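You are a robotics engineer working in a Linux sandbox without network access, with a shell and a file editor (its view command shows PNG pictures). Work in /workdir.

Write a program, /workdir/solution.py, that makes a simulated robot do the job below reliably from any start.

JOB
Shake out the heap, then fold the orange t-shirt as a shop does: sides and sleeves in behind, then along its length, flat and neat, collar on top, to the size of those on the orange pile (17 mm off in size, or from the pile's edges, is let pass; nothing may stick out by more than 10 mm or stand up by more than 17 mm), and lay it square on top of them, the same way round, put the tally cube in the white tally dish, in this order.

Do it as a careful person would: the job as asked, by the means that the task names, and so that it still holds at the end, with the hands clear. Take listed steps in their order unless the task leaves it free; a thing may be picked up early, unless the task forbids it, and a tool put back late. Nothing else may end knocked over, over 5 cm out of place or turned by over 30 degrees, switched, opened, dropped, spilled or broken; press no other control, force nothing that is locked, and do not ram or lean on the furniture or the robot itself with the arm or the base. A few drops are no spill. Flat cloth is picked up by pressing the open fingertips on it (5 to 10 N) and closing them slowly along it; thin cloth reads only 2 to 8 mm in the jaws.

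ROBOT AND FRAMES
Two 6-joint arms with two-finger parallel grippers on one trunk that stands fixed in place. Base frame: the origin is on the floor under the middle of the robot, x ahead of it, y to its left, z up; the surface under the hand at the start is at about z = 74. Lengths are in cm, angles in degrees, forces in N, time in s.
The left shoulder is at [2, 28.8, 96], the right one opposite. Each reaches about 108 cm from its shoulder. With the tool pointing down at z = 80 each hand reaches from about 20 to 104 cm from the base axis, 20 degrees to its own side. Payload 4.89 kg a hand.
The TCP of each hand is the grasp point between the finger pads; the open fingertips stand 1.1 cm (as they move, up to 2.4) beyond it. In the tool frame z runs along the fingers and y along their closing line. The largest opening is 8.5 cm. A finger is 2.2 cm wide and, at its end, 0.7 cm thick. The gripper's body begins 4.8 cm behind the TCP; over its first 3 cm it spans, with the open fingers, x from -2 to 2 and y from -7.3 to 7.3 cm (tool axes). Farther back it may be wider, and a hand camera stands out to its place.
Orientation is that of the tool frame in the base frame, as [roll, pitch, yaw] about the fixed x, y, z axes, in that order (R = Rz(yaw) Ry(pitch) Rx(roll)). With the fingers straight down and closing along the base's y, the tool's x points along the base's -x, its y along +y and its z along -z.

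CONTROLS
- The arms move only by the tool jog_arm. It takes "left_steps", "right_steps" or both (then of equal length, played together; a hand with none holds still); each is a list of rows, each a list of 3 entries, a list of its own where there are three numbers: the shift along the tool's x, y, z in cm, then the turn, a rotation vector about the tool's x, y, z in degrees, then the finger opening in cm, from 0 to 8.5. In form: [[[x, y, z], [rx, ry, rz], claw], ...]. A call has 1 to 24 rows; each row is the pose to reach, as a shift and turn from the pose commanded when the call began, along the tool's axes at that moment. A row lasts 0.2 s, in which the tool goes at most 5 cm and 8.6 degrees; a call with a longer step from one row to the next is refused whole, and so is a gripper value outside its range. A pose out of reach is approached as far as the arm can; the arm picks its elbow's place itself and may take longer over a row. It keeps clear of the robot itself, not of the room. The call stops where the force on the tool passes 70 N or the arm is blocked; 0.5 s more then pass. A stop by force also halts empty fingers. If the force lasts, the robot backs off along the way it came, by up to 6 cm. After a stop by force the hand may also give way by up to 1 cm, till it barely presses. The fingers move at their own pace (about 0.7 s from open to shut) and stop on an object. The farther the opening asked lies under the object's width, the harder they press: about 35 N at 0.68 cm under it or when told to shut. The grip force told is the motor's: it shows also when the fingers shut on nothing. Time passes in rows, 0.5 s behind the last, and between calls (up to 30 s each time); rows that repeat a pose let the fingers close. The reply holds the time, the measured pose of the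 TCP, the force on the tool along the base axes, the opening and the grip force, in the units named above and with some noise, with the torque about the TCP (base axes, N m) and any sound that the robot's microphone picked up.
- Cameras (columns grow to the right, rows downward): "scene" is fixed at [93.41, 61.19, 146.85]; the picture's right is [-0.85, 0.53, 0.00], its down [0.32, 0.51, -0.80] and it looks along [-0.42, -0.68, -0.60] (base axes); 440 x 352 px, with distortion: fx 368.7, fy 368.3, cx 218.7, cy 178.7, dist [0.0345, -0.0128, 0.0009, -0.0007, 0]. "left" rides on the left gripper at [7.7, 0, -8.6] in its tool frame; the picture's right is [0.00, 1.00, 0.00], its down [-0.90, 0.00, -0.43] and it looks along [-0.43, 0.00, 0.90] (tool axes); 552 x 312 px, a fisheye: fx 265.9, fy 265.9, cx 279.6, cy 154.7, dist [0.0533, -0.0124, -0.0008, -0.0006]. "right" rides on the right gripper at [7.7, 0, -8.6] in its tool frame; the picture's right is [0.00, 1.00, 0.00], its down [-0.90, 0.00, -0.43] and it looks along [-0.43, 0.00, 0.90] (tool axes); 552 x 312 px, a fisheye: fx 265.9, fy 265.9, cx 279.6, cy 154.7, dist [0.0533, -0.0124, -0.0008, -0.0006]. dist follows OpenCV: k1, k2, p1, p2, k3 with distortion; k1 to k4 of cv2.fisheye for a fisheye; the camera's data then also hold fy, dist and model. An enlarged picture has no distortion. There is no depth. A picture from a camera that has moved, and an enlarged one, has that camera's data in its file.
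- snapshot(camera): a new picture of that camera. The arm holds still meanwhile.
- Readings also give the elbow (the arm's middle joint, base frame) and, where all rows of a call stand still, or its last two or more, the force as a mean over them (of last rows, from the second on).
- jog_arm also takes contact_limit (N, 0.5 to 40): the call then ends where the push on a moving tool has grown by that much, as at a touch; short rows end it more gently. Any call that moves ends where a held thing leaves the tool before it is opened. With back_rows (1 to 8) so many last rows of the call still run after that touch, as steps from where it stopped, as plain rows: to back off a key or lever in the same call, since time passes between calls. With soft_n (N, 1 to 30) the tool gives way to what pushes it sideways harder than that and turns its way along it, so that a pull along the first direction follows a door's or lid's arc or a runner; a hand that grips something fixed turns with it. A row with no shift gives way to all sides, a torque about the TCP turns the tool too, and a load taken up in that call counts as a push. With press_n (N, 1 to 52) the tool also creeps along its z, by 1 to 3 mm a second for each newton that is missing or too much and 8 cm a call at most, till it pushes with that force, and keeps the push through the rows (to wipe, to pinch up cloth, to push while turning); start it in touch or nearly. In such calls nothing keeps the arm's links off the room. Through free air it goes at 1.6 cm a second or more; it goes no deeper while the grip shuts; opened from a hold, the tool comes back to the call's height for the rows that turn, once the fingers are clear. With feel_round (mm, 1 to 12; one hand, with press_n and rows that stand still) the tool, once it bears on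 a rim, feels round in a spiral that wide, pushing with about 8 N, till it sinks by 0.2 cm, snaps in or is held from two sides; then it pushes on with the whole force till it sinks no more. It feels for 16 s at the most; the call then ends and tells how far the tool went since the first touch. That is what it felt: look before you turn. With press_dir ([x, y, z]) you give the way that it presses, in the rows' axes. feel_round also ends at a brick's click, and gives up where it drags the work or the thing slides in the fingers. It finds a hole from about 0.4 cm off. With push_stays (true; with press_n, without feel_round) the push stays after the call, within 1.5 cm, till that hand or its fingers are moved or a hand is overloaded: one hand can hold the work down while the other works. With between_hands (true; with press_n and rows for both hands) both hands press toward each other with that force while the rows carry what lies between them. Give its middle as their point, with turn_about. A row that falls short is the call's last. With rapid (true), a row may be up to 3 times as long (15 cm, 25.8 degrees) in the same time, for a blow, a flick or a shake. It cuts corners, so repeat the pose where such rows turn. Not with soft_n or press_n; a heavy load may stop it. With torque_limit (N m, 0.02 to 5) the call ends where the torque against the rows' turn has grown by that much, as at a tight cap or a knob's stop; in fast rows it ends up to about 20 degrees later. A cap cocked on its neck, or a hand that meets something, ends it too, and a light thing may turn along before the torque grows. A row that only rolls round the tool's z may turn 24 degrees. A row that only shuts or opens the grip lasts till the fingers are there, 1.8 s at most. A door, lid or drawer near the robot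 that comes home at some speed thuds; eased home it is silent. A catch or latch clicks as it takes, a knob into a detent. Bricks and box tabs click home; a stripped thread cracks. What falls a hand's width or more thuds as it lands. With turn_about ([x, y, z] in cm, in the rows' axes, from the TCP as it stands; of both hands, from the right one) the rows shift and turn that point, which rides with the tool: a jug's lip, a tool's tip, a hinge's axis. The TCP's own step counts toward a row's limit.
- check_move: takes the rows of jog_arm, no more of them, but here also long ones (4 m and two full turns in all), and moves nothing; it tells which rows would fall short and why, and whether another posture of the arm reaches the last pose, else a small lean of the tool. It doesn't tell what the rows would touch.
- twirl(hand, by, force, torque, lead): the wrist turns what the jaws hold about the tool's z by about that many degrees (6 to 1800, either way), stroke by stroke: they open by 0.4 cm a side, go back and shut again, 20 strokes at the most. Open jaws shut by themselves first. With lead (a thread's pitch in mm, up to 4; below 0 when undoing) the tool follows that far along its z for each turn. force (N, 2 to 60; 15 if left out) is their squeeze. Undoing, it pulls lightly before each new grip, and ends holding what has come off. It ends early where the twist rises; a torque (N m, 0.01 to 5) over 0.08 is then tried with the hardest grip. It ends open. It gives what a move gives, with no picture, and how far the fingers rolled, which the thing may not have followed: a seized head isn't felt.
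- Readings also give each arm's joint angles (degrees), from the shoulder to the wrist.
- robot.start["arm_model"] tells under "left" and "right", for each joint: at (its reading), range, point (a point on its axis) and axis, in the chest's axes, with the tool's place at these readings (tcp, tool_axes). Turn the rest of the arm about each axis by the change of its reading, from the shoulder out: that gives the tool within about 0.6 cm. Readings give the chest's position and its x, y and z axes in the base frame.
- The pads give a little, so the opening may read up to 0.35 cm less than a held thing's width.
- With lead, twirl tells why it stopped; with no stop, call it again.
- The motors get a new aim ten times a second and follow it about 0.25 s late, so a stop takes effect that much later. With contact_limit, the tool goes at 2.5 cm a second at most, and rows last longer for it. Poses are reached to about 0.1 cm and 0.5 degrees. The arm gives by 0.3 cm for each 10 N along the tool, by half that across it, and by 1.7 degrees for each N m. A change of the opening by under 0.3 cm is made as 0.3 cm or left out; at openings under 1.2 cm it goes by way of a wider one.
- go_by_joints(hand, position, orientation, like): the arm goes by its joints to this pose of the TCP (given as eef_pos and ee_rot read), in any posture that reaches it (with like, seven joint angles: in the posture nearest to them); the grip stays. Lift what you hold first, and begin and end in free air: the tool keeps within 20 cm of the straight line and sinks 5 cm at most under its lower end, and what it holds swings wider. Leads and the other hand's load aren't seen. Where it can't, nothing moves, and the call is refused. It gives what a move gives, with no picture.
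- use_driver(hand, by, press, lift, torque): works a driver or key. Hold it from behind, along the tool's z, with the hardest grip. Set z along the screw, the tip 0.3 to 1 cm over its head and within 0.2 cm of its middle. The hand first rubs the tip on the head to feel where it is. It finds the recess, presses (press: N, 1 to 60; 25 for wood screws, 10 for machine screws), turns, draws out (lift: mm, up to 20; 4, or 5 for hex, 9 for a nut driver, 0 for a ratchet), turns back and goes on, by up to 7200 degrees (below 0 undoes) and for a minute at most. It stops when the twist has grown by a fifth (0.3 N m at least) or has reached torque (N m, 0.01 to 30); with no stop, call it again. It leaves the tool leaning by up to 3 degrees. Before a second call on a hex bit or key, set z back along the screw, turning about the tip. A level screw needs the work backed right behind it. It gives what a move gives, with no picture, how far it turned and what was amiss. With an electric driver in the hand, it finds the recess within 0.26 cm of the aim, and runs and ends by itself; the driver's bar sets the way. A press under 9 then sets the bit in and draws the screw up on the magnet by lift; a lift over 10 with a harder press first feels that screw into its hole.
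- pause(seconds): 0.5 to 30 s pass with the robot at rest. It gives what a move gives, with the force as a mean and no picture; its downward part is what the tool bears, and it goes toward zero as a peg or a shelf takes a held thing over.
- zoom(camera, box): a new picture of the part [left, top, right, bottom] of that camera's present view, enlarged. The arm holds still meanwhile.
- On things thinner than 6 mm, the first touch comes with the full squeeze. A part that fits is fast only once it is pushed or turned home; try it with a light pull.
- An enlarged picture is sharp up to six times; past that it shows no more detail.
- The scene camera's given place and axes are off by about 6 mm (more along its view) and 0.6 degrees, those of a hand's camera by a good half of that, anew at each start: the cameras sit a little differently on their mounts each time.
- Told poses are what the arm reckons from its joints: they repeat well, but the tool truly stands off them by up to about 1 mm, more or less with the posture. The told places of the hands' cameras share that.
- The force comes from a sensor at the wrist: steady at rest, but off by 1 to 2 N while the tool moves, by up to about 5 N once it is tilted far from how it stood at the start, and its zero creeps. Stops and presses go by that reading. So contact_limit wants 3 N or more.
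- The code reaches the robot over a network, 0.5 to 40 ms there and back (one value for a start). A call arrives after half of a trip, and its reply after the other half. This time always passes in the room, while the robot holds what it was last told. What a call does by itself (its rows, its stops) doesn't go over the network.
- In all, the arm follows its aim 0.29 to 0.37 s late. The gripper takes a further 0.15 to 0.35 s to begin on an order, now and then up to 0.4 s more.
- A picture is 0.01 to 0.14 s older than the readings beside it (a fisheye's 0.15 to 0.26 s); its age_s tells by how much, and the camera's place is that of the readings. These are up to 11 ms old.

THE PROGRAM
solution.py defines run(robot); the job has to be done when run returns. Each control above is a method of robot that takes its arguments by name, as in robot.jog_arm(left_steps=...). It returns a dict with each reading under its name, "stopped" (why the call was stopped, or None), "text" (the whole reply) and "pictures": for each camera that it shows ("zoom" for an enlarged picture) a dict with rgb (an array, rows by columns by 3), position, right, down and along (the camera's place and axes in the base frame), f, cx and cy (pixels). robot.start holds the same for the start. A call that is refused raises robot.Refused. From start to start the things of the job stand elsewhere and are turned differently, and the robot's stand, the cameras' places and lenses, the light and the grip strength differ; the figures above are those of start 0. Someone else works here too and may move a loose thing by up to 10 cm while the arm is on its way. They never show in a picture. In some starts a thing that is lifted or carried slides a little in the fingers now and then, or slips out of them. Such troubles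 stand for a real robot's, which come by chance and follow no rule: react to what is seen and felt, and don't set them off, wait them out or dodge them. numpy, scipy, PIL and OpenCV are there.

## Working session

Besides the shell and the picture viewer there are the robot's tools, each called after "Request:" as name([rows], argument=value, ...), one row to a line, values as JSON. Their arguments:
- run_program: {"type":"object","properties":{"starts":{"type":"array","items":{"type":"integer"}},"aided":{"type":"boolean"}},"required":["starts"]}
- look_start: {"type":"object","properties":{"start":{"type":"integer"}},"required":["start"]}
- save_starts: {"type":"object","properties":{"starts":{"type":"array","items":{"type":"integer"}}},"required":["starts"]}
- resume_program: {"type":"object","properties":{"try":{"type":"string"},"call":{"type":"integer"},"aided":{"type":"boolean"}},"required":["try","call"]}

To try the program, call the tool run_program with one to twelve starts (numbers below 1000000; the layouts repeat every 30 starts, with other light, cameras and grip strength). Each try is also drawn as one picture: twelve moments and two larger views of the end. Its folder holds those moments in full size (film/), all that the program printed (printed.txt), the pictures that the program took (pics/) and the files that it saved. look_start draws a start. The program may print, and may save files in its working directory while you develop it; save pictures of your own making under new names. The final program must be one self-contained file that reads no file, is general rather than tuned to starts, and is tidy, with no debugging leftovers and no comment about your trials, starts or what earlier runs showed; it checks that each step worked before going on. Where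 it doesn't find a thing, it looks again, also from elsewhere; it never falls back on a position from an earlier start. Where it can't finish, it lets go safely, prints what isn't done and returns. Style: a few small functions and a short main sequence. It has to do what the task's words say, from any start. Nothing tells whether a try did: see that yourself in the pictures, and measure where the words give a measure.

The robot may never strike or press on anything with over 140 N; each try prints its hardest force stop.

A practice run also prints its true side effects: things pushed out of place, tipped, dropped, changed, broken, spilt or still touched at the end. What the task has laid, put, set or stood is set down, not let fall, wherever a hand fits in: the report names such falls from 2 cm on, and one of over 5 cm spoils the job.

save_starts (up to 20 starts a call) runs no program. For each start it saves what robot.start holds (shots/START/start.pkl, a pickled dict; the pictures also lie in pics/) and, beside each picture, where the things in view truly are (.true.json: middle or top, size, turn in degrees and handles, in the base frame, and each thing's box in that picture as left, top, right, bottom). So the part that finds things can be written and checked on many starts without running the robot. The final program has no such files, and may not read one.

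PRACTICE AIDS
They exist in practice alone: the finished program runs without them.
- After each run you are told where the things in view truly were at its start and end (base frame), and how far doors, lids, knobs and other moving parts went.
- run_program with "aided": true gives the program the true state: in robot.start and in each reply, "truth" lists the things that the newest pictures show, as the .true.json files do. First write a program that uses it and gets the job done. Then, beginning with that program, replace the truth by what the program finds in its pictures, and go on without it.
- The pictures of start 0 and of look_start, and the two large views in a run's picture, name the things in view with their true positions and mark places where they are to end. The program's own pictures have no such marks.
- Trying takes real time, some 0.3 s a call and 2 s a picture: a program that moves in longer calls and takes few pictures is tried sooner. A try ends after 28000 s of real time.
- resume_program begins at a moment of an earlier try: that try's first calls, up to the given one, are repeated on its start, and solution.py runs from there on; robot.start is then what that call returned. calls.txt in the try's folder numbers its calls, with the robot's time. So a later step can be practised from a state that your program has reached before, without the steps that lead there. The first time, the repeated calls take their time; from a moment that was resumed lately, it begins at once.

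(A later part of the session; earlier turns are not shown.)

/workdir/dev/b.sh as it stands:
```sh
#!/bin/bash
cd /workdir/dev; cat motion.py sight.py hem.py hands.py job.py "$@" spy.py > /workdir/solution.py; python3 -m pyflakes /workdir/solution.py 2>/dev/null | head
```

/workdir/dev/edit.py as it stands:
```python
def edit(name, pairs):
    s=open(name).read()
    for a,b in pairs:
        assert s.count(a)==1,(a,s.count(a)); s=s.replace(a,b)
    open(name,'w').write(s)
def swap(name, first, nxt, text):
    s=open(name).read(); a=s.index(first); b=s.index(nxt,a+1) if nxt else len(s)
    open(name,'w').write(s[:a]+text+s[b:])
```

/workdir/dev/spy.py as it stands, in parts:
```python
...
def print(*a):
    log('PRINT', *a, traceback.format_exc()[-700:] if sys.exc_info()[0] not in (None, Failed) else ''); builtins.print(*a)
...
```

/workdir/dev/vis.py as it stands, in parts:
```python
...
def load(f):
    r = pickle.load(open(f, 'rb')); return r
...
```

```bash
cd /workdir/dev; cat job.py
```

```text
# ---------------------------------------------------------------- The job

class Room:
    """Where the things on the table were last seen. `home` is where the pile belongs;
    `spot` (middle of the hem) and `up` (toward the collar) tell where to fold."""

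    def __init__(self, arms):
        self.arms, self.places, self.pushed_along = arms, {}, []
        self.table = self.pile = self.home = self.spot = self.up = None

    def survey(self, *names):
        for x, y in ((60, 44), (50, 22), (66, 60)):
            go_together(self.arms, {h: over(h, (x, y * SIDE[h]), 45) for h in HANDS})
            pictures = [picture(self.arms, h, 50) for h in HANDS]
            low, high = (TopView(pictures, (65, 0), np.array([55, 115]), level, 0.3) for level in (1.2, 3.5))
            table = find_table(low) if 'table' in names else self.table
            pile = find_pile(high) if 'pile' in names else self.pile
            if table is None or pile is None:
                continue
            found = dict(table=table.T, pile=pile, shirt=find_shirt(low, pile), cube=find_cube(low, table), dish=find_dish(low))
            if all(found[name] is not None for name in names):
                self.table, self.pile, self.arms.wall = table, pile, table[1, 0]
                return self.places.update({name: found[name][0] for name in names})
        raise Failed('could not find the ' + ' or '.join(names))

    def see(self, name, find, height, level, half, near=4.0):
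        """Look straight down on a thing. `find` gives its middle first; what it gives is handed on."""
        for _ in range(4):
            centre = self.places[name]
            found = find(look(self.arms, centre, height, level, half))
            if found is None:
                self.survey(name)
                continue
            self.places[name] = found[0]
            if np.linalg.norm(found[0] - centre) < near:
                return found
        raise Failed(f'the {name} is not in view')

    def see_shirt(self, level=0.4):
        return self.see('shirt', lambda view: find_shirt(view, self.pile), 36, level, 36, 7)[1:]

    def see_pile(self, level=PILE):
        self.pile = self.see('pile', find_pile, 32, level, 28)
        if not self.pushed_along:
            self.home = self.pile
        self.pile = self.home._replace(middle=self.pile.middle, up=self.pile.up)

    def pushed(self, along, across):
        """The pile as it would stand after a push along and one across the way it first lay."""
        return moved(self.pile._replace(up=self.home.up), along, across) if along or across else self.pile

    def see_cube(self):
        return self.see('cube', lambda view: find_cube(view, self.table), 16, 2.0, 16)

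    def see_dish(self):
        return self.see('dish', find_dish, 20, 2.5, 20)[0]


def gap(box, xy):
    offset = xy - box.middle
    return np.maximum(abs(offset @ box.up) - box.length / 2, abs(offset @ left_of(box.up)) - box.width / 2)


def moved(box, along, across):
    return box._replace(middle=box.middle + along * box.up + across * left_of(box.up))


def corners(box, steps=(-1, 1)):
    return np.array([moved(box, a * box.length / 2, b * box.width / 2).middle for a in steps for b in steps])


def places_on(table):
    return np.stack(np.meshgrid(*(np.arange(a, b) for a, b in table.T)), -1).reshape(-1, 2)


def free_spot(room, pile):
    """Cost, middle of the hem and direction of the best place to fold: on the table, in reach, and clear of things."""
    hems = places_on(room.table)
    things = [(p, 4.0) for p in corners(pile, (-1, 0, 1))] + [(room.places['cube'], 6.0), (room.places['dish'], 9.0)]
    best = []
    for deg in range(-30, 31, 5):
        up = heading(deg)
        cost = 0.02 * abs(deg) + 0.02 * np.linalg.norm(hems - [40, 0], axis=1)
        for hand in HANDS:
            at = lambda u, out: hems + u * up + SIDE[hand] * out * left_of(up)
            for u, out, reach in ((35, 22, 88), (41, 14, 90), (33, -3, 88), (39, 7, 88), (2, -15, 86)):
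                cost += np.maximum(distance(hand, at(u, out)) - reach, 0) ** 2 / 20
            for u, out in ((0, 17), (37, 25), (52, 15)):
                cost += 5 * np.maximum(np.maximum(room.table[0] + 2.5 - at(u, out), at(u, out) - room.table[1] + 2.5), 0).sum(1) ** 2
            cost += np.maximum(36 - at(0, 17)[:, 0], 0) ** 2 / 20
        for thing, margin in things:
            u, n = (thing - hems) @ up, abs((thing - hems) @ left_of(up))
            clear = np.minimum(np.maximum(abs(u - 22) - 24, n - 17), np.maximum(abs(u - 33) - 9, n - 24))
            cost += np.maximum(margin - clear, 0) ** 2 + np.maximum(margin + 5 - clear, 0) ** 2 / 50
        best.append((cost.min(), deg, hems[cost.argmin()]))
    cost, deg, hem = min(best)
    return cost, hem, heading(deg)


def way_is_free(room, along, across):
    """Whether the pile would stay on the table, and clear of dish and cube, while it is pushed."""
    boxes = [room.pushed(along * min(2 * t, 1), across * max(2 * t - 1, 0)) for t in np.linspace(0.1, 1, 10)]
    return all(gap(b, room.places['dish']) > 7.5 and gap(b, room.places['cube']) > 4
               and np.all((corners(b) > room.table[0]) & (corners(b) < room.table[1])) for b in boxes)


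def push_pile(arms, room, goal, axis, level, within):
    """Push the pile along `axis` till it is abreast of `goal`, steering a little toward it."""
    for _ in range(3):
        along, across = np.array([axis, left_of(axis)]) @ (goal - room.pile.middle)
        if abs(along) < within:
            return
        steer = min(abs(along) / 10, 2.0)
        shift = along * axis + np.clip(across, -steer, steer) * left_of(axis)
        room.places['pile'] = room.pile.middle + push(arms, room.pile, np.sign(along) * axis, shift)
        room.see_pile(level)
    check(abs(axis @ (goal - room.pile.middle)) < 2.5, 'the pile does not slide')


def move_pile(arms, room, along, across):
    for length, axis in ((along, room.home.up), (across, left_of(room.home.up))):
        if length:
            room.pushed_along.append(axis)
            push_pile(arms, room, room.pile.middle + length * axis, axis, PILE, 2.5)


def put_pile_back(arms, room):
    for axis in room.pushed_along[::-1]:
        push_pile(arms, room, room.home.middle, axis, PILE + 1, 1.0)


def make_room(arms, room):
    """Choose where to fold; a pile that stands in the only place both hands reach is pushed aside for the while."""
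    shifts = [(0, 0)] + [(a, b) for a in (0, -10) for b in (-10, -15, -20) if way_is_free(room, a, b)]
    move_pile(arms, room, *min(shifts, key=lambda s: free_spot(room, room.pushed(*s))[0] + 6 * np.count_nonzero(s)))
    _, room.spot, room.up = free_spot(room, room.pile)


def get_ready(arms, room):
    """Find the things, measure the cameras and choose where to fold."""
    room.survey('table', 'pile', 'shirt', 'cube', 'dish')
    marks = ((room.places['cube'], 1.25, lambda view: view.orange), (moved(room.pile, -6, 0).middle, PILE, lambda view: view.print))
    for hand in HANDS:
        calibrate(arms, hand, *min(marks, key=lambda mark: distance(hand, mark[0])))
    room.see_pile()
    make_room(arms, room)


def unmoved(arms, hand, view, mask):
    """How well what the hand sees right under it agrees with an earlier view."""
    now = TopView([picture(arms, hand)], arms.at[hand][:2], 5)
    return np.mean((now.orange | now.print) == view.sample(mask.astype(float), now.xy).round())


def heap_ends(arms, room):
    """Where the hands are to pinch the two ends of the heap; one that is too far for its hand is drawn nearer by the other."""
    for _ in range(5):
        view, shirt = room.see_shirt()
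        left, right = far_ends(view.outline(shirt), room.up if view.area(shirt) > 900 else np.zeros(2))
        across = unit(left - right)
        spots = {'left': pose(left - 2.3 * across, 0, angle(across) - 158, grip=3.5),
                 'right': pose(right + 1.6 * across, 0, angle(across) - 121, grip=3.5)}
        far = [h for h, p in spots.items() if lean_needed(h, p, heading(p[3])) > 40]
        if not far:
            go_together(arms, {h: within_reach(h, p, heading(p[3]), 3.0) + 10 * UP for h, p in spots.items()})
            if min(unmoved(arms, h, view, shirt) for h in HANDS) > 0.72:
                return spots
            continue
        hand, end = other(far[0]), spots[far[0]]
        shift = SIDE[far[0]] * across * np.clip(distance(far[0], end[:2]) - 80, 10, 30)
        go_alone(arms, hand, [end + 14 * UP], end[:2] + shift)
        pinch(arms, {hand: end})
        carry(arms, {hand: [arms.shifted(hand, up=1), arms.shifted(hand, shift, 1)]}, speed=3)
        let_go(arms, unit(shift), [hand])
        room.places['shirt'] = room.places['shirt'] + 0.8 * shift
    raise Failed('the heap is out of reach')


def shake_out(arms, room):
    """Lift the heap by its ends, draw it taut, shake it and lay it down on its front."""
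    spots = heap_ends(arms, room)
    pinch(arms, spots)
    span = min(np.linalg.norm(spots['left'][:2] - spots['right'][:2]) + 4, 44.0)
    hang = lambda span, *steps: way(room.spot, room.up, span, steps)
    room.places['shirt'] = room.spot + 21 * room.up
    carry(arms, {h: [arms.shifted(h, up=8), arms.shifted(h, up=20)] + p for h, p in hang(span, (5, 33, 0), (-3, 37, 0)).items()})
    taut = not carry(arms, hang(45, (-3, 37, 0)), contact_limit=5)
    span = np.linalg.norm(arms.at['left'][:2] - arms.at['right'][:2]) - 2 * taut
    carry(arms, hang(span - 1, *[(-3, height, 0) for height in (33, 40, 33, 40, 35, 35)]), speed=14, rapid=True)
    carry(arms, hang(span, (-3, 30, 0), (0, 26, 0), (9, 19, 0), (22, 9, -10), (33, 3, -20), (35, 1.2, -20)), speed=4)
    let_go(arms, room.up)


def lay_flat(arms, room, view, shirt):
    """Hang the shirt by the corners of its hem and lay it down again, collar first."""
    hem, up, misfit = fit_hem(view, shirt, room.up)
    check(misfit < 1.0, 'the hem does not lie open')
    left, right = hem_corners(view, shirt, hem, up)
    up, span = -left_of(unit(left - right)), np.linalg.norm(left - right) - 3.2
    pinch(arms, pair((left + right) / 2 + 0.5 * up, 0, span, angle(up), grip=3.5), 1.7 * up)
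    hang = lambda *steps: way(room.spot, room.up, span + 0.2, steps)
    room.places['shirt'] = room.spot + 22 * room.up
    carry(arms, hang((13, 12, 0), *4 * [(47, 45, 45)]), speed=4)
    carry(arms, hang((47, 42, 45), (33, 35, 35), (5.5, 3, 25), (2.5, 1.2, 25)), speed=4)
    let_go(arms, -room.up)


def spread(arms, room):
    """See to it that the shirt lies on its front at its full length and width."""
    for _ in range(4):
        view, shirt = room.see_shirt()
        body = fit_body(view, shirt, *fit_hem(view, shirt, room.up)[:2], 22)
        if body.length > 40.5 and 31.2 < body.width < 34.5 and view.area(shirt & view.print) < 3:
            return view, shirt, body
        lay_flat(arms, room, view, shirt)
    raise Failed('the shirt does not lie flat')


def fold_side(arms, room, view, shirt, body, hand):
    """`hand` takes the sleeve on its side and the other the corner of the hem; both carry them over to the back."""
    out = SIDE[hand] * left_of(body.up)
    u, n = np.array([body.up, out]) @ (view.xy[shirt] - body.middle).T
    along = u[(u > 20) & (n > n[u > 20].max() - 2)].mean()
    corner = hem_corners(view, shirt, body.middle, body.up)[HANDS.index(hand)]
    spots = {hand: body.middle + along * body.up + (n[abs(u - along) < 1].max() - 1.6) * out, other(hand): corner + 1.6 * body.up - 1.2 * out}
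    pinch(arms, {h: pose(p, 0, angle(body.up), grip=3.5) for h, p in spots.items()}, -1.7 * out)
    half, ends = room.pile.width / 2 + 0.4, {}
    for h, level, bulge in ((hand, 30, 0.25), (other(hand), 8, 0.65)):
        excess = -n[abs(u - level) < 2].min() - half
        crease = half - bulge - (np.clip(excess, -0.7, 0.7) if excess < 3 else 0.0)
        ends[h] = spots[h] - (2 * ((spots[h] - body.middle) @ out - crease) - 1.9) * out
    carry(arms, {h: arc(arms.at[h], ends[h], 1.5, 25) for h in HANDS}, speed=3)
    let_go(arms, -out)


def fold_length(arms, room, strip):
    """Carry the hem over toward the collar, so far that the length of the pile is left."""
    pinch(arms, pair(strip.middle + 1.4 * strip.up, 0.1, strip.width - 4.5, angle(strip.up), grip=4.0, splay=10), 1.9 * strip.up)
    shift = 2 * (strip.length - room.pile.length - 5.1) * strip.up - 0.35 * left_of(strip.up)
    carry(arms, {h: arc(arms.at[h], arms.at[h][:2] + shift, 2.5, 20) for h in HANDS}, speed=3)
    let_go(arms, strip.up)
    room.places['shirt'] = strip.middle + (strip.length - 11) * strip.up


def see_packet(room, up):
    """Measure the folded shirt and check it against the pile."""
    view, shirt = room.see_shirt(1.5)
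    packet = fit_box(view.outline(shirt), up)
    misfit = max(abs(packet.length - room.pile.length - 0.6), abs(packet.width - room.pile.width - 0.6))
    check(misfit < 1.9 and squareness(view, shirt) > 0.8, 'the shirt is not folded to the size of the pile')
    return packet


def fold(arms, room):
    view, shirt, body = spread(arms, room)
    for hand in HANDS:
        fold_side(arms, room, view, shirt, body, hand)
        view, shirt = room.see_shirt()
    strip = fit_body(view, shirt, body.middle, body.up, 35)
    check(abs(strip.width - room.pile.width - 1) < 2.5, 'the sides are not folded in to the width of the pile')
    fold_length(arms, room, strip)
    return see_packet(room, strip.up)


def laying(pile, packet):
    """The way of both hands that lays the shirt, hanging by its fold, on the pile, collar first."""
    steps = [(20, 25, 0), (20, 19, 0), (13, 14.5, 0), (3, 3.9, 4), (0, 1.9, 5)]
    fold_edge, up = moved(pile, 2.35 - packet.length / 2, 0).middle, heading(angle(pile.up) - 1.2)
    return way(fold_edge, up, packet.width - 3.7, [(u, PILE + h, lean) for u, h, lean in steps], 15)


def can_lay(arms, pile, packet):
    ways = laying(pile, packet)
    ends = {h: poses[-1] for h, poses in ways.items()}
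    return (all(lean_needed(h, p) < 47 for h in HANDS for p in ways[h])
            and arms.can_go({h: ways[h] + parting(ends, h, -pile.up) for h in HANDS}))


def shift_into_reach(arms, room, packet):
    """The shortest push, along and across the pile, after which both hands can lay the shirt on it."""
    go_together(arms, pair(room.spot + 10 * room.up, 29, 24, 0, grip=4.5, splay=15))
    for along, across in sorted(((a, b) for a in (0, 10) for b in (0, *range(6, 60, 3))), key=sum):
        slack = 2.0 if along or across else 0.0
        cramped = across and pushing(room.pushed(along, 0), left_of(room.home.up), across * left_of(room.home.up))[2]
        if slack and (cramped or not way_is_free(room, along, across)):
            continue
        if can_lay(arms, room.pushed(along - slack * bool(along), across - slack), packet):
            return along, across
    raise Failed('the pile is out of reach')


def bring_pile_into_reach(arms, room, packet):
    room.see_pile()
    for _ in range(3):
        shift = shift_into_reach(arms, room, packet)
        if not any(shift):
            return
        move_pile(arms, room, *shift)
    raise Failed('the pile is out of reach')


def turn_round(arms, room, packet, pile):
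    """Spin the folded shirt on the table, so that its fold comes to the far side and it lies well to the left of `pile`."""
    start, goal = packet.middle, room.spot + 18 * room.up
    goal[1] = max(goal[1], pile.middle[1] + 28)
    if distance(nearer(start), start) > 86:
        slide(arms, start, goal, angle(packet.up), 0)
        start = goal
    slide(arms, start, goal, angle(packet.up) - 90, 190)
    room.places['shirt'] = goal


def stack(arms, room, packet):
    """Lift the folded shirt by its fold and lay it, front up, on the pile."""
    turn_round(arms, room, packet, room.pushed(*shift_into_reach(arms, room, packet)))
    bring_pile_into_reach(arms, room, packet)
    packet = see_packet(room, packet.up)
    ways, edge = laying(room.pile, packet), moved(packet, packet.length / 2 - 1.3, 0).middle
    pinch(arms, pair(edge, 0.2, packet.width - 4.0, angle(packet.up), -6, 4.5, 15), -2.0 * packet.up, 0.42)
    carry(arms, way(edge, packet.up, packet.width - 3.7, [(-5, 7, 0), (-15, 19, 0), (-17, 28, 0)], 15), speed=4)
    check(carry(arms, {h: 3 * poses[:1] for h, poses in ways.items()}, speed=4) and carry(arms, ways, speed=3), 'the hands did not get to the pile')
    let_go(arms, -room.pile.up)
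    pat(arms, room.pile)


def overhang(arms, pile):
    """How far cloth reaches past the edges of the pile; without end unless the print shows on top, the right way round."""
    view = look(arms, pile.middle, 32, PILE + 1.5, 28)
    top = find_pile(view)
    return max(gap(pile, view.outline(m)).max() for m in view.cloths()) if top is not None and top.up @ pile.up > 0.9 else np.inf


def hindrance(room, hand, xy, clear=7.0):
    """How bad places are for a hand that is low: near the pile, near the table's edge, or too near or far for the arm."""
    edge = np.minimum(xy - room.table[0], room.table[1] - xy).min(-1)
    return sum(np.maximum(lack, 0) ** 2 for lack in (clear - gap(room.pile, xy), clear - 2 - edge, (abs(distance(hand, xy) - 60) - 26) / 3))


def low_route(room, hand, start, goal):
    """The way for the cube, which is carried low so that it cannot fall far: straight, or round some corners of the pile."""
    ring = [moved(room.pile, 18 * a, 16 * b).middle for a, b in 2 * ((1, 1), (1, -1), (-1, -1), (-1, 1))]
    routes = [[start, *ring[first:first + count][::turn], goal] for first in range(4) for count in range(4) for turn in (1, -1)]
    cost = lambda a, b: np.linalg.norm(b - a) * (0.1 + hindrance(room, hand, np.linspace(a, b, 40)).mean())
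    return min(routes, key=lambda route: sum(map(cost, route, route[1:])))


def handover_place(room):
    places = places_on(room.table)
    cost = sum(hindrance(room, h, places, 11.0) for h in HANDS) + np.linalg.norm(places - room.spot - 10 * room.up, axis=1) / 100
    return places[cost.argmin()]


def move_cube(arms, room, place, deg):
    """Carry the cube into the dish or, with a hand that does not reach the dish, to where the other one can take it."""
    last, handover = nearer(room.places['dish']), handover_place(room)
    hand = last if distance(last, place) < max(86, distance(last, handover) + 3, distance(other(last), place)) else other(last)
    yaw = wrap(deg, angle(place - BASE[hand]), 90)
    at = lambda xy, height, grip=0.0: pose(xy, height, yaw, grip=grip)
    goal = room.places['dish'] if hand == last else handover
    go_alone(arms, hand, [at(place, 14, 6.0), at(place, 4.5, 6.0)], goal)
    floor = 1.0 if np.linalg.norm(place - room.places['dish']) < 5 else 0.3
    if arms.move({hand: at(place, floor, 6.0)}, contact_limit=6):
        arms.move({hand: 3 * [at(place, floor)]})
    if not 2.0 < arms.width(hand) < 3.0:
        return arms.move({hand: [arms.shifted(hand, grip=6.0), arms.shifted(hand, up=8, grip=6.0)]})
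    arms.move({hand: [at(xy, 4.7) for xy in low_route(room, hand, place, goal)] + [at(goal, 4.7)]}, speed=3)
    room.places['cube'] = arms.at[hand][:2]
    empty_hands(arms)


def tally(arms, room):
    """Move the cube till it is seen in the dish."""
    for _ in range(8):
        dish = room.see_dish()
        place, deg = room.see_cube()
        if np.linalg.norm(place - dish) < 3.0:
            return
        move_cube(arms, room, place, deg)
    raise Failed('the cube is not in the dish')


def shake_and_fold(arms, room):
    for attempts_left in (2, 1, 0):
        try:
            shake_out(arms, room)
            return fold(arms, room)
        except Exception as trouble:
            check(attempts_left, trouble)
            print('Starting again:', trouble)
            empty_hands(arms)


def fold_and_stack(arms, room):
    get_ready(arms, room)
    stack(arms, room, shake_and_fold(arms, room))
    check(overhang(arms, room.pile) < 3.0, 'the shirt does not lie square on the pile')


def attempt(task, step, arms, room):
    try:
        step(arms, room)
        return True
    except Exception as trouble:
        print(f'Not done: {task} ({trouble})')
        empty_hands(arms)
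        return False


def run(robot):
    arms = Arms(robot)
    room = Room(arms)
    stacked = attempt('folding the shirt and laying it on the pile', fold_and_stack, arms, room)
    attempt('pushing the pile back to its place', put_pile_back, arms, room)
    if stacked:
        attempt('putting the cube in the dish', tally, arms, room)
    else:
        print('Not done: putting the cube in the dish')
    arms.move({h: risen(arms, h, 25) for h in HANDS})
```

```bash
cd /workdir; head -20 runs/034_start1264/log.txt | cut -c1-250; ls runs/034_start1264/pics; cat dev/exp.py
```

```text
[1211] laid 82.2 [61.3, -38.7, 79.7] [73.3, -39.6, 78.3]
[1220] #1 side_view t 234.3 l [60.1, -17.8, 15.5, 42.6, 1.1, -33.4] F[0.7, -0.7, 1.0] w8.52 r [38.0, -59.9, 25.0, 45.1, -0.1, -0.2] F[0.1, 0.3, -0.6] w4.01 
[1225] #2 side_view t 238.2 l [63.5, -14.4, 6.6, 89.4, -0.0, -71.8] F[1.0, -1.3, 1.6] w8.52 r [38.0, -60.1, 25.0, 45.1, -0.2, 0.2] F[0.2, 0.2, -0.6] w4.01 
[1227] #3 side_view ZOOM 0 [[[69.8,-35.1,78.9],[68.4,-44.0,79.3],[64.2,-44.9,80.9],[64.8,-36.0,78.8]],[73.3,-39.6,78.3],82.2,0.27]
[1231] #4 side_view t 241.1 l [63.4, -3.3, 22.1, 45.1, -0.1, 0.1] F[0.3, -0.6, -0.5] w8.52 
[1237] #5 press t 247.0 l [45.4, 10.0, 25.1, -44.8, -0.1, -0.0] F[0.8, -0.2, 0.1] w4.03 r [65.5, -40.8, 8.3, -2.2, 0.1, -0.0] F[0.1, 0.2, -0.7] w8.52 
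[1248] #6 press t 248.7 r [65.5, -40.8, 4.4, -2.2, 0.1, -0.2] F[0.4, 0.2, 2.1] w8.52 
[1257] #7 press t 249.9 r [65.5, -40.8, 8.7, -2.2, 0.1, -0.1] F[0.3, 0.1, -0.9] w8.52 
[1258] 2,-2.3 F2.1 82.2 [61.4, -38.7, 79.6] [73.5, -39.7, 78.3]
[1269] #8 press t 252.0 r [65.7, -36.1, 4.3, -2.2, 0.1, -0.1] F[0.0, -0.3, 1.9] w8.52 
[1280] #9 press t 253.2 r [65.7, -36.2, 8.7, -2.2, 0.1, -0.0] F[0.2, 0.0, -1.3] w8.52 
[1282] 2,2.3 F1.9 82.2 [61.4, -38.7, 79.5] [73.5, -39.6, 78.3]
[1291] #10 press t 255.5 r [61.0, -40.6, 4.3, -2.2, 0.1, -0.1] F[-0.2, -0.1, 2.3] w8.52 
[1299] #11 press t 256.7 r [60.9, -40.5, 8.7, -2.2, 0.1, -0.0] F[-0.1, -0.1, -0.9] w8.52 
[1301] -2.5,-2.3 F2.3 82.2 [61.4, -38.7, 79.5] [73.5, -39.7, 78.3]
[1309] #12 press t 258.8 r [61.2, -36.0, 4.3, -2.2, 0.1, -0.1] F[0.4, -0.3, 1.2] w8.52 
[1317] #13 press t 260.0 r [61.1, -36.0, 8.7, -2.2, 0.1, -0.0] F[0.1, 0.1, -1.1] w8.52 
[1318] -2.5,2.3 F1.2 82.3 [61.3, -38.7, 79.5] [73.5, -39.6, 78.3]
[1327] #14 press t 262.2 r [56.4, -40.4, 4.3, -2.2, 0.1, -0.1] F[0.1, -0.1, 1.0] w8.52 
[1334] #15 press t 263.5 r [56.4, -40.4, 8.7, -2.2, 0.1, -0.1] F[0.2, 0.0, -1.1] w8.52 
133_zoom.json
133_zoom.png
137_zoom.json
137_zoom.png
142_zoom.json
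142_zoom.png
146_zoom.json
146_zoom.png
149_zoom.json
149_zoom.png
152_zoom.json
152_zoom.png
155_zoom.json
155_zoom.png
159_zoom.json
159_zoom.png
162_zoom.json
162_zoom.png
168_zoom.json
168_zoom.png
171_zoom.json
171_zoom.png
174_zoom.json
174_zoom.png
177_zoom.json
177_zoom.png
181_zoom.json
181_zoom.png
184_zoom.json
184_zoom.png
187_zoom.json
187_zoom.png
190_zoom.json
190_zoom.png
195_zoom.json
195_zoom.png
198_zoom.json
198_zoom.png
201_zoom.json
201_zoom.png
204_zoom.json
204_zoom.png
208_zoom.json
208_zoom.png


def run(robot):
    arms = Arms(robot)
    def state(tag):
        L = robot.robot.zoom(camera='scene', box=[100, 40, 300, 200])
        t = [t for t in L['truth'] if t['name'] == 'orange t-shirt'][0]
        log(tag, t['top_z'], t['centre'], t['neck'])
        return L['truth']
    T = state('laid')
    slabs = sorted([t for t in T if t['name'].startswith('folded')], key=lambda t: -t['centre'][2])
    t = [t for t in T if t['name'] == 'orange t-shirt'][0]
    box = Box(np.array(slabs[0]['centre'][:2]), heading(slabs[0]['yaw'] + 90), 21.5, 17.5) if slabs else Box(np.array([63.2, -38.4]), heading(-1), 21.5, 17.5)
    def side_view():
        go_alone(arms, 'left', [pose(box.middle + [0, 24], 16, 90, (0, -40), 8.5)] + 3 * [pose(box.middle + [0, 24], 6, 90, (0, -72), 8.5)])
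        robot.zoom(camera='left', box=[180, 0, 380, 110])
        arms.move({'left': pose(box.middle + [0, 35], 22, 45, (0, 0), 8.5)})
    side_view()
    def press(spots, yaw=0, depth=0.0):
        first = True
        for u, n in spots:
            p = within_reach('right', pose(moved(box, u, n).middle, PILE - depth, angle(box.up) + yaw, grip=8.5))
            if first: go_alone(arms, 'right', [p + UP * 10, p + UP * 4]); first = False
            arms.move({'right': [p + UP * 4, p + UP * 2.5, p, p]}, speed=2); f = arms.force('right')[2]
            arms.move({'right': p + UP * 4.5}, speed=2)
            state(f'{u},{n} F{f}')
    press([(u, n) for u in (2, -2.5, -7) for n in (-2.3, 2.3)])
    side_view()
    press([(u, n) for u in (6, -9.5) for n in (-2.3, 2.3)] + [(u, 0) for u in (4, 0, -4.7, -9)])
    press([(-4, 0), (1, 0), (-4, 7.5), (-4, -7.5)], 90)
    side_view()
```

```bash
cd /workdir/runs/034_start1264; ls pics | grep png | tail -50 | tr '\n' ' '; python3 - <<'E'
from PIL import Image
import glob,json
fs=sorted(glob.glob('pics/*_zoom.png'))
sel=[f for f in fs if json.load(open(f[:-3]+'json')).get('position',[0,0,999])[2]<100]
print(sel)
ims=[Image.open(f) for f in sel]
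if ims:
    w,h=ims[0].size; print(w,h)
    m=Image.new('RGB',(w,h*len(ims)))
    for i,im in enumerate(ims): m.paste(im,(0,h*i))
    m.thumbnail((1000,1500)); m.save('/workdir/m.png')
E
```

```text
133_zoom.png 137_zoom.png 142_zoom.png 146_zoom.png 149_zoom.png 152_zoom.png 155_zoom.png 159_zoom.png 162_zoom.png 168_zoom.png 171_zoom.png 174_zoom.png 177_zoom.png 181_zoom.png 184_zoom.png 187_zoom.png 190_zoom.png 195_zoom.png 198_zoom.png 201_zoom.png 204_zoom.png 208_zoom.png ['pics/137_zoom.png', 'pics/162_zoom.png', 'pics/208_zoom.png']
552 552
```

View /workdir/m.png

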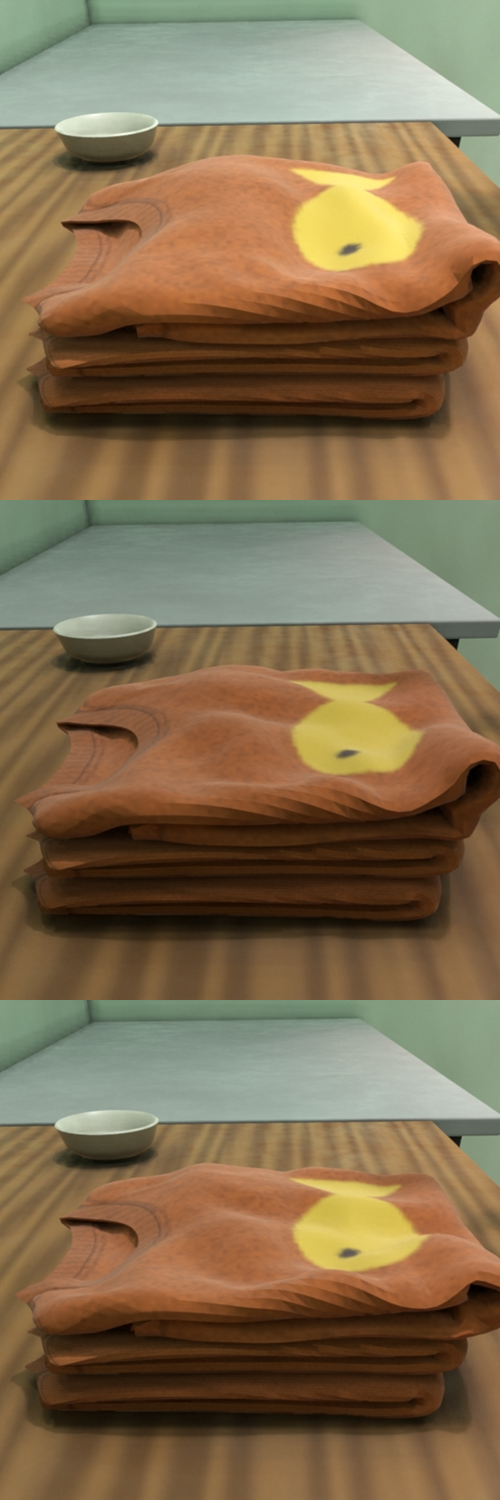

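```bash
cd /workdir/dev; cat fin.py; ls ../runs | grep 033; python3 fin.py 033 1264; ls ../runs/034_start1264; python3 - <<'E'
import json
for k in (137,162,208,204,133):
    print(k, json.load(open(f'/workdir/runs/034_start1264/pics/{k}_zoom.json')))
E
```

```text
import re,sys,numpy as np
np.set_printoptions(precision=1,suppress=True,linewidth=200)
run=sys.argv[1]; A=[]
for s in sys.argv[2:]:
    L=open(f'/workdir/runs/{run}_start{s}/log.txt').read().split('\n'); pk=[]; out=None
    for i,l in enumerate(L):
        if 'see_packet' in l and 'ZOOM' in l and 'fit_box' in L[i+1]: pk.append('x'.join('%.1f'%float(x) for x in L[i+1].split()[-2:]))
        if 'ZOOM' in l and re.search('overhang|inspect',l):
            T=sorted([(eval(a),float(b)) for a,b in re.findall(r'\((\[[^\]]*\]) (-?[\d.]+)\)',l)],key=lambda t:-t[0][2])
            m=re.search(r'ZOOM \d+ (\[\S*\])',l)
            if not T or not m: continue
            own,nk,top,op,ce,C=eval(m.group(1))
            c=np.array(T[0][0][:2]); a=np.radians(T[0][1]+90); R=np.array([[np.cos(a),np.sin(a)],[-np.sin(a),np.cos(a)]])
            C=(np.array(C)[:,:2]-c)@R.T; near,far=C[C[:,0]<0],C[C[:,0]>0]; lf,rt=C[C[:,1]>0],C[C[:,1]<0]
            near,far=near[np.argsort(-near[:,1])],far[np.argsort(-far[:,1])]
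            v=np.r_[near.ravel(),far.ravel(),R@(np.array(nk[:2])-c),R@(np.array(ce[:2])-c),top]
            out=f'near {near.ravel()} far {far.ravel()} nk {R@(np.array(nk[:2])-c)} mid {R@(np.array(ce[:2])-c)} top {top}'
    if out: A.append(v)
    print(s,*pk,out)
print(np.mean(A,0),np.std(A,0),sep='\n')
033_start1260
033_start1261
033_start1262
033_start1264
033_start1266
033_start1268
033_start1273
033_start1278
033_start1280
033_start1282
033_start1286
033_start1287
1264 22.4x18.0 22.0x17.7 near [-11.    8.7 -11.8  -8.4] far [ 9.2  8.  10.4 -8.6] nk [10.2 -0.9] mid [-2.1 -0.4] top 82.1
[-11.    8.7 -11.8  -8.4   9.2   8.   10.4  -8.6  10.2  -0.9  -2.1  -0.4  82.1]
[0. 0. 0. 0. 0. 0. 0. 0. 0. 0. 0. 0. 0.]
calls.txt
film
film.png
log.txt
pics
printed.txt
solution.py
137 {'position': [63.32, -6.47, 91.32], 'right': [-0.9999, 0.0041, -0.0093], 'down': [0.0094, 0.6898, -0.724], 'along': [0.0035, -0.724, -0.6898], 'f': 631.4, 'cx': 274.5, 'cy': 542.9, 'age_s': 0.186}
162 {'position': [63.2, -6.47, 91.38], 'right': [-1.0, 0.0047, -0.0077], 'down': [0.0087, 0.6887, -0.725], 'along': [0.0019, -0.725, -0.6887], 'f': 631.4, 'cx': 274.5, 'cy': 542.9, 'age_s': 0.165}
208 {'position': [63.29, -6.47, 91.26], 'right': [-1.0, 0.0024, -0.0064], 'down': [0.0063, 0.6905, -0.7234], 'along': [0.0027, -0.7234, -0.6904], 'f': 631.4, 'cx': 274.5, 'cy': 542.9, 'age_s': 0.184}
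204 {'position': [93.6, -8.0, 226.73], 'right': [-0.6396, 0.7687, 0.0], 'down': [0.7337, 0.6105, -0.2984], 'along': [-0.2294, -0.1909, -0.9544], 'f': 1038.4, 'cx': 260.6, 'cy': 303.8, 'age_s': 0.069}
133 {'position': [93.6, -8.0, 226.73], 'right': [-0.6396, 0.7687, 0.0], 'down': [0.7337, 0.6105, -0.2984], 'along': [-0.2294, -0.1909, -0.9544], 'f': 1038.4, 'cx': 260.6, 'cy': 303.8, 'age_s': 0.093}
```

```bash
cd /workdir/dev; grep ZOOM ../runs/033_start1264/log.txt | tail -12 | cut -c1-600; cat spy.py; ls ../shots | head -50; cat ../shots/4/*scene*.true.json 2>/dev/null | head -c 3000
```

```text
[1196] #63 shake_and_fold/fold/see_shirt ZOOM 15 [[[43.8,-15.0,76.7],[43.5,-8.5,76.0],[75.6,-5.3,75.5],[75.5,-13.4,77.7]],[85.7,-10.4,74.2],78.7,0.5]
[1404] #71 shake_and_fold/fold/see_packet/see_shirt ZOOM 16 [[[84.1,-14.4,74.8],[84.0,-7.9,74.5],[75.8,-5.1,74.9],[77.3,-13.7,76.0]],[85.6,-10.5,74.2],78.4,0.27]
[1724] #86 stack/bring_pile_into_reach/see_pile ZOOM 17 [[[51.9,-8.2,74.7],[52.2,-14.6,74.5],[60.6,-16.9,74.9],[58.5,-8.7,75.9]],[50.6,-11.9,74.2],78.5,0.26] ([61.9, -59.9, 77.1] -95.0) ([62.9, -60.1, 75.0] -98.0)
[1756] #92 stack/bring_pile_into_reach/move_pile/push_pile/see_pile ZOOM 18 [[[51.9,-8.2,74.7],[52.2,-14.6,74.5],[60.6,-16.9,74.9],[58.5,-8.7,75.9]],[50.6,-11.9,74.2],78.5,0.26] ([63.4, -38.3, 77.1] -92.0) ([64.4, -38.4, 75.0] -94.0)
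[1771] #95 stack/see_packet/see_shirt ZOOM 19 [[[51.9,-8.2,74.7],[52.2,-14.6,74.5],[60.6,-16.9,74.9],[58.5,-8.7,75.9]],[50.6,-11.9,74.2],78.5,0.26]
[2228] #113 overhang ZOOM 20 [[[69.8,-35.2,78.7],[68.4,-44.0,78.7],[64.3,-45.1,80.4],[64.8,-36.0,78.8]],[73.4,-39.6,78.3],82.0,0.28,[61.3,-38.7,79.5],[[52.8,-29.3,81.0],[51.5,-46.3,79.7],[73.5,-47.2,79.4],[72.8,-30.7,78.9]]] ([63.4, -38.3, 77.1] -92.0) ([64.4, -38.4, 75.0] -94.0)
[2289] #118 put_pile_back/push_pile/see_pile ZOOM 21 [[[68.1,-56.9,78.7],[66.0,-65.7,78.7],[61.8,-66.4,80.4],[63.0,-57.4,78.8]],[71.5,-61.6,78.3],82.1,0.28,[59.4,-59.8,79.5],[[48.9,-66.7,79.7],[70.9,-69.2,79.4],[71.5,-52.6,78.9],[51.5,-49.8,81.1]]] ([61.5, -59.6, 77.1] -96.0) ([62.3, -60.4, 75.0] -98.0)
[2294] #120 tally/overhang ZOOM 22 [[[68.1,-56.9,78.7],[66.0,-65.7,78.7],[61.8,-66.4,80.4],[63.0,-57.4,78.8]],[71.5,-61.6,78.3],82.1,0.28,[59.4,-59.8,79.5],[[48.9,-66.7,79.7],[70.9,-69.2,79.4],[71.5,-52.6,78.9],[51.5,-49.8,81.1]]] ([61.5, -59.6, 77.1] -96.0) ([62.3, -60.4, 75.0] -98.0)
[2300] #122 tally/tally/see_dish ZOOM 23 [[[68.1,-56.9,78.7],[66.0,-65.7,78.7],[61.8,-66.4,80.4],[63.0,-57.4,78.8]],[71.5,-61.6,78.3],82.1,0.28]
[2307] #124 tally/tally/see_cube ZOOM 24 [[[68.1,-56.9,78.7],[66.0,-65.7,78.7],[61.8,-66.4,80.4],[63.0,-57.4,78.8]],[71.5,-61.6,78.3],82.1,0.28]
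[2357] #135 tally/tally/see_dish ZOOM 25 [[[68.1,-56.9,78.7],[66.0,-65.7,78.7],[61.8,-66.4,80.4],[63.0,-57.4,78.8]],[71.5,-61.6,78.3],82.1,0.28]
[2361] #137 tally/tally/see_cube ZOOM 26 [[[68.1,-56.9,78.7],[66.0,-65.7,78.7],[61.8,-66.4,80.4],[63.0,-57.4,78.8]],[71.5,-61.6,78.3],82.1,0.28]


import sys, time, inspect, traceback, builtins
T0 = time.time()
def fmt(x):
    if isinstance(x, (np.ndarray, float)): return str(np.round(x, 2).tolist())
    if isinstance(x, tuple): return '(' + ' '.join(map(fmt, x)) + ')'
    return str(x)
def log(*a):
    with open('log.txt', 'a') as f: f.write(f'[{time.time()-T0:4.0f}] ' + ' '.join(map(fmt, a)) + '\n')
def print(*a):
    log('PRINT', *a, traceback.format_exc()[-700:] if sys.exc_info()[0] not in (None, Failed) else ''); builtins.print(*a)
def where():
    return '/'.join([f.function for f in inspect.stack(0)[::-1] if f.frame.f_globals is globals() and f.function not in ('where', 'run', 'move', 'jog_arm', 'zoom', 'wrapped', '<lambda>', 'look', 'picture', 'go_alone', 'go_together', '<genexpr>', 'attempt', 'fold_and_stack', 'see', '<listcomp>', '__init__')])
class Spy:
    def __init__(s, robot): s.robot, s.start, s.Refused, s.n, s.z = robot, robot.start, robot.Refused, 0, 0
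    def jog_arm(s, **k):
        L = s.robot.jog_arm(**k); s.n += 1
        log(f'#{s.n}', where(), 't', L['t'], *[f"{h[0]} {np.round(read_pose(h, L)[:6], 1).tolist()} F{L[h+'_contact_force']} w{L[h+'_width']}" for h in HANDS if h + '_steps' in k], 'STOP ' + L['stopped'] if L['stopped'] else '',
            *['NOTE ' + x.replace('out of reach, approached as far as the arm can', 'OOR') for x in L['text'].split('\n') if 'reach' in x or 'clear' in x or 'sound' in x])
        return L
    def zoom(s, **k):
        L = s.robot.zoom(**k); s.n += 1
        log(f'#{s.n}', where(), 'ZOOM', s.z, *[str([t[q] for q in ('own_corners', 'neck', 'top_z', 'lies_open') + ('centre', 'corners') * ('overhang' in where() or 'put_pile' in where())]).replace(' ', '') for t in L.get('truth', []) if t['name'] == 'orange t-shirt'],
            *[(t['centre'], t['yaw']) for t in L.get('truth', []) if t['name'].startswith('folded') and 'pile' in where() + 'pile' * ('overhang' in where())])
        s.z += 1
        return L
    def __getattr__(s, name): return getattr(s.robot, name)
def spied(name):
    f = globals()[name]
    def wrapped(*a, **k):
        r = f(*a, **k); log('  =', name, *[x for x in (r if isinstance(r, tuple) else [r]) if not isinstance(x, TopView) and np.size(x) < 9]); return r
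    globals()[name] = wrapped
for _n in SPIED if 'SPIED' in globals() else ('fit_box', 'fit_body', 'fit_hem', 'far_ends', 'find_cube', 'find_dish', 'overhang', 'shift_into_reach', 'unmoved'):
    if _n in globals(): spied(_n)
_run = run
def run(robot):
    try: _run(Spy(robot))
    except Exception: log('CRASH', traceback.format_exc()); builtins.print('CRASH')
_calibrate = calibrate
def calibrate(arms, hand, *a):
    _calibrate(arms, hand, *a); log('  = camera_error', hand, arms.camera_error[hand])
_tally = tally
def tally(arms, room):
    if room.pushed_along: overhang(arms, room.pile)
    _tally(arms, room)
0
1
10
1000
1001
1002
1003
1004
1005
1006
1007
1008
1009
1010
1011
1012
1013
1014
1015
1016
1017
1018
1019
102
1020
1021
1022
1023
1024
1025
1026
1027
1028
1029
1030
1031
1032
1033
1034
1035
1036
1037
1038
1039
1040
1041
1042
1043
1044
1045
```

```bash
cd /workdir; find shots/1004 -type f | head; python3 - <<'E'
import json,glob
for f in glob.glob('/workdir/shots/1004/**/*scene*.true.json',recursive=True):
    d=json.load(open(f))
    for t in (d if isinstance(d,list) else d.get('things',d)): print(t)
E
```

```text
shots/1004/start.pkl
shots/1004/pics/000_scene.png
shots/1004/pics/000_left.json
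shots/1004/pics/000_left.png
shots/1004/pics/000_scene.json
shots/1004/pics/000_scene.true.json
shots/1004/pics/000_right.true.json
shots/1004/pics/000_right.png
shots/1004/pics/000_left.true.json
shots/1004/pics/000_right.json
{'name': 'orange t-shirt', 'centre': [69.5, 13.1, 77.2], 'corners': [[59.6, 17.5, 74.2], [76.5, 3.1, 74.3], [79.5, 7.9, 74.3], [64.8, 24.9, 74.8]], 'top_z': 85.1, 'own_corners': [[77.4, 13.5, 74.1], [70.2, 12.7, 74.1], [64.6, 23.0, 74.1], [74.9, 5.3, 74.1]], 'lies_open': 0.21, 'neck': [61.1, 15.4, 74.5], 'box': [238, 225, 312, 276]}
{'name': 'tally cube', 'centre': [63.7, 39.5, 75.2], 'size': [2.5, 2.5, 2.5], 'yaw': 99.0, 'tilt': 0, 'foot_top_z': [74.0, 76.5], 'box': [344, 286, 356, 297]}
{'name': 'white tally dish', 'top': [83.9, -59.3, 74.3], 'size': [5.6, 5.6], 'yaw': 3.0}
{'name': 'folded orange t-shirt', 'centre': [60.2, -38.9, 77.1], 'size': [18.9, 22.9, 2.1], 'yaw': -95.0, 'tilt': 0, 'foot_top_z': [76.1, 78.2], 'box': [143, 96, 215, 164]}
{'name': 'folded orange t-shirt', 'centre': [61.2, -39.1, 75.0], 'size': [18.9, 22.9, 2.1], 'yaw': -98.0, 'tilt': 0, 'foot_top_z': [73.8, 76.2], 'box': [144, 129, 215, 168]}
```

```bash
cd /workdir/runs/034_start1264; python3 - <<'E'
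import numpy as np,cv2,json
from PIL import Image
out=[]
for k in (133,159,171,177,204):
    p=json.load(open(f'pics/{k}_zoom.json')); rgb=np.array(Image.open(f'pics/{k}_zoom.png').convert('RGB'))
    cell=0.06
    xy=np.array([63.4-16,-38.3-13])+cell*np.moveaxis(np.indices((int(32/cell),int(26/cell))),0,-1)
    ray=np.dstack([xy,np.full(xy.shape[:2],80.0)])-p['position']
    s=p['f']/(ray@p['along']); u=ray@p['right']*s+p['cx']; v=ray@p['down']*s+p['cy']
    im=cv2.remap(rgb,np.float32(u),np.float32(v),cv2.INTER_CUBIC)
    for x in (-13,-12,-11,-10,10,11,12):
        im[int((16+x)/cell),::6]=255
    out.append(im)
Image.fromarray(np.vstack([np.hstack(out[:3]),np.hstack(out[3:]+[0*out[0]])])).save('/workdir/m.png')
E
```

```text
(no output)
```

View /workdir/m.png

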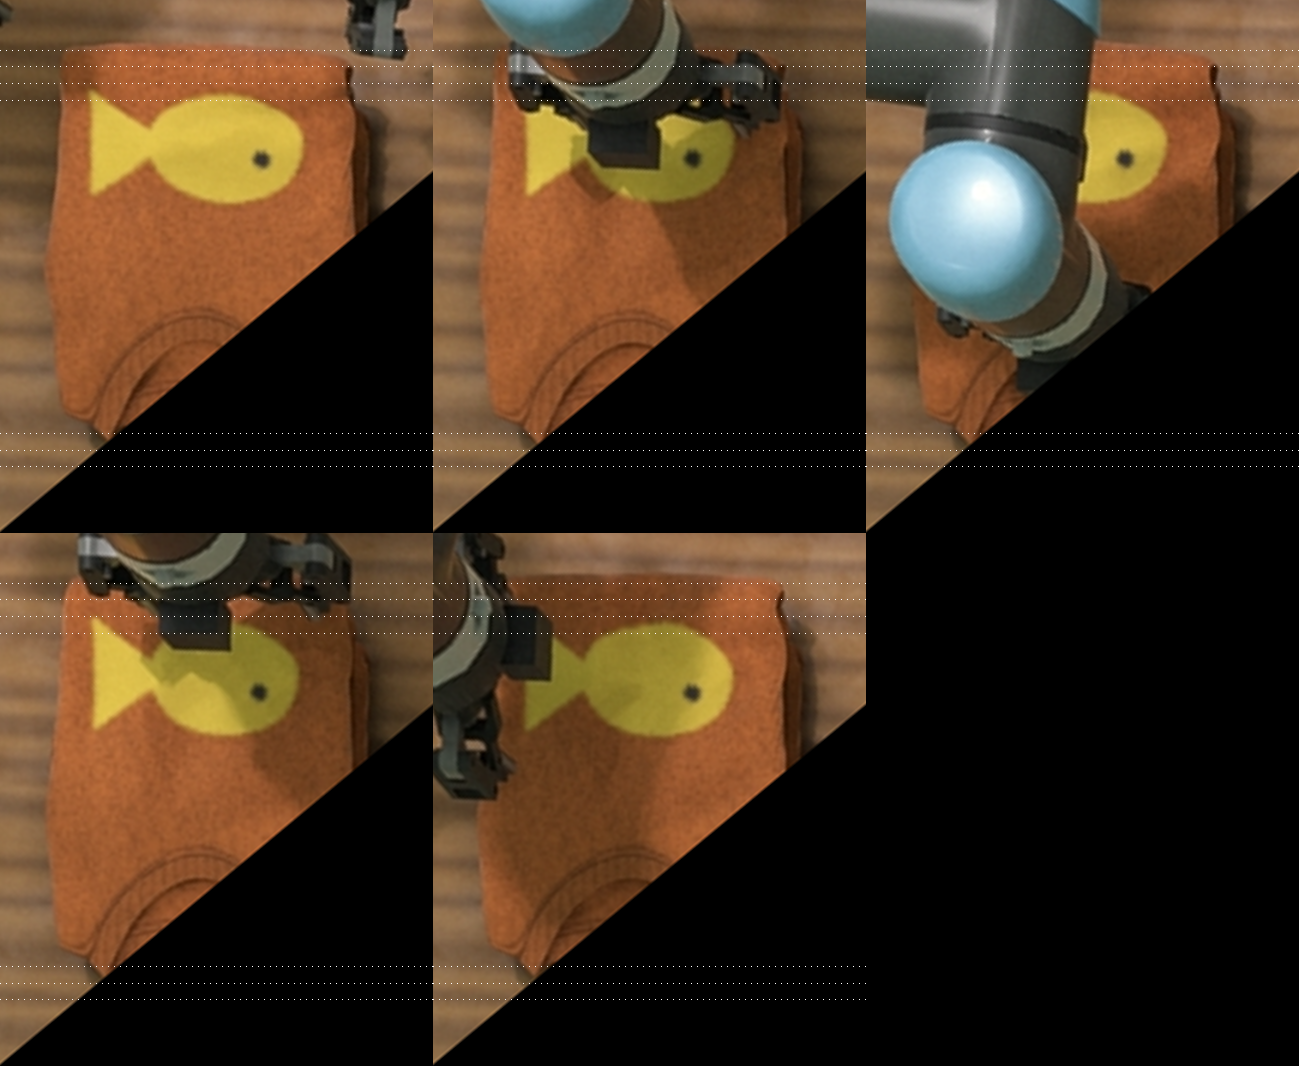

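```bash
cd /workdir/dev; for f in motion sight hands job; do cp $f.py ${f}_v5.py; done; cat > /tmp/e.py <<'E'
from edit import *
edit('hands.py', [("for u in (2, -2.5, -7) for n in (-2.3, 2.3)]", "for u in (2, -2, -6, -9.3) for n in (-2.3, 2.3)]")])
E
PYTHONPATH=. python3 /tmp/e.py; ./b.sh; python3 -c "import ast;ast.parse(open('/workdir/solution.py').read())"; grep -n "9.3" ../solution.py
```

```text
505:    spots = [within_reach(hand, pose(moved(box, u, n).middle, PILE, angle(box.up), grip=8.5)) for u in (2, -2, -6, -9.3) for n in (-2.3, 2.3)]
```

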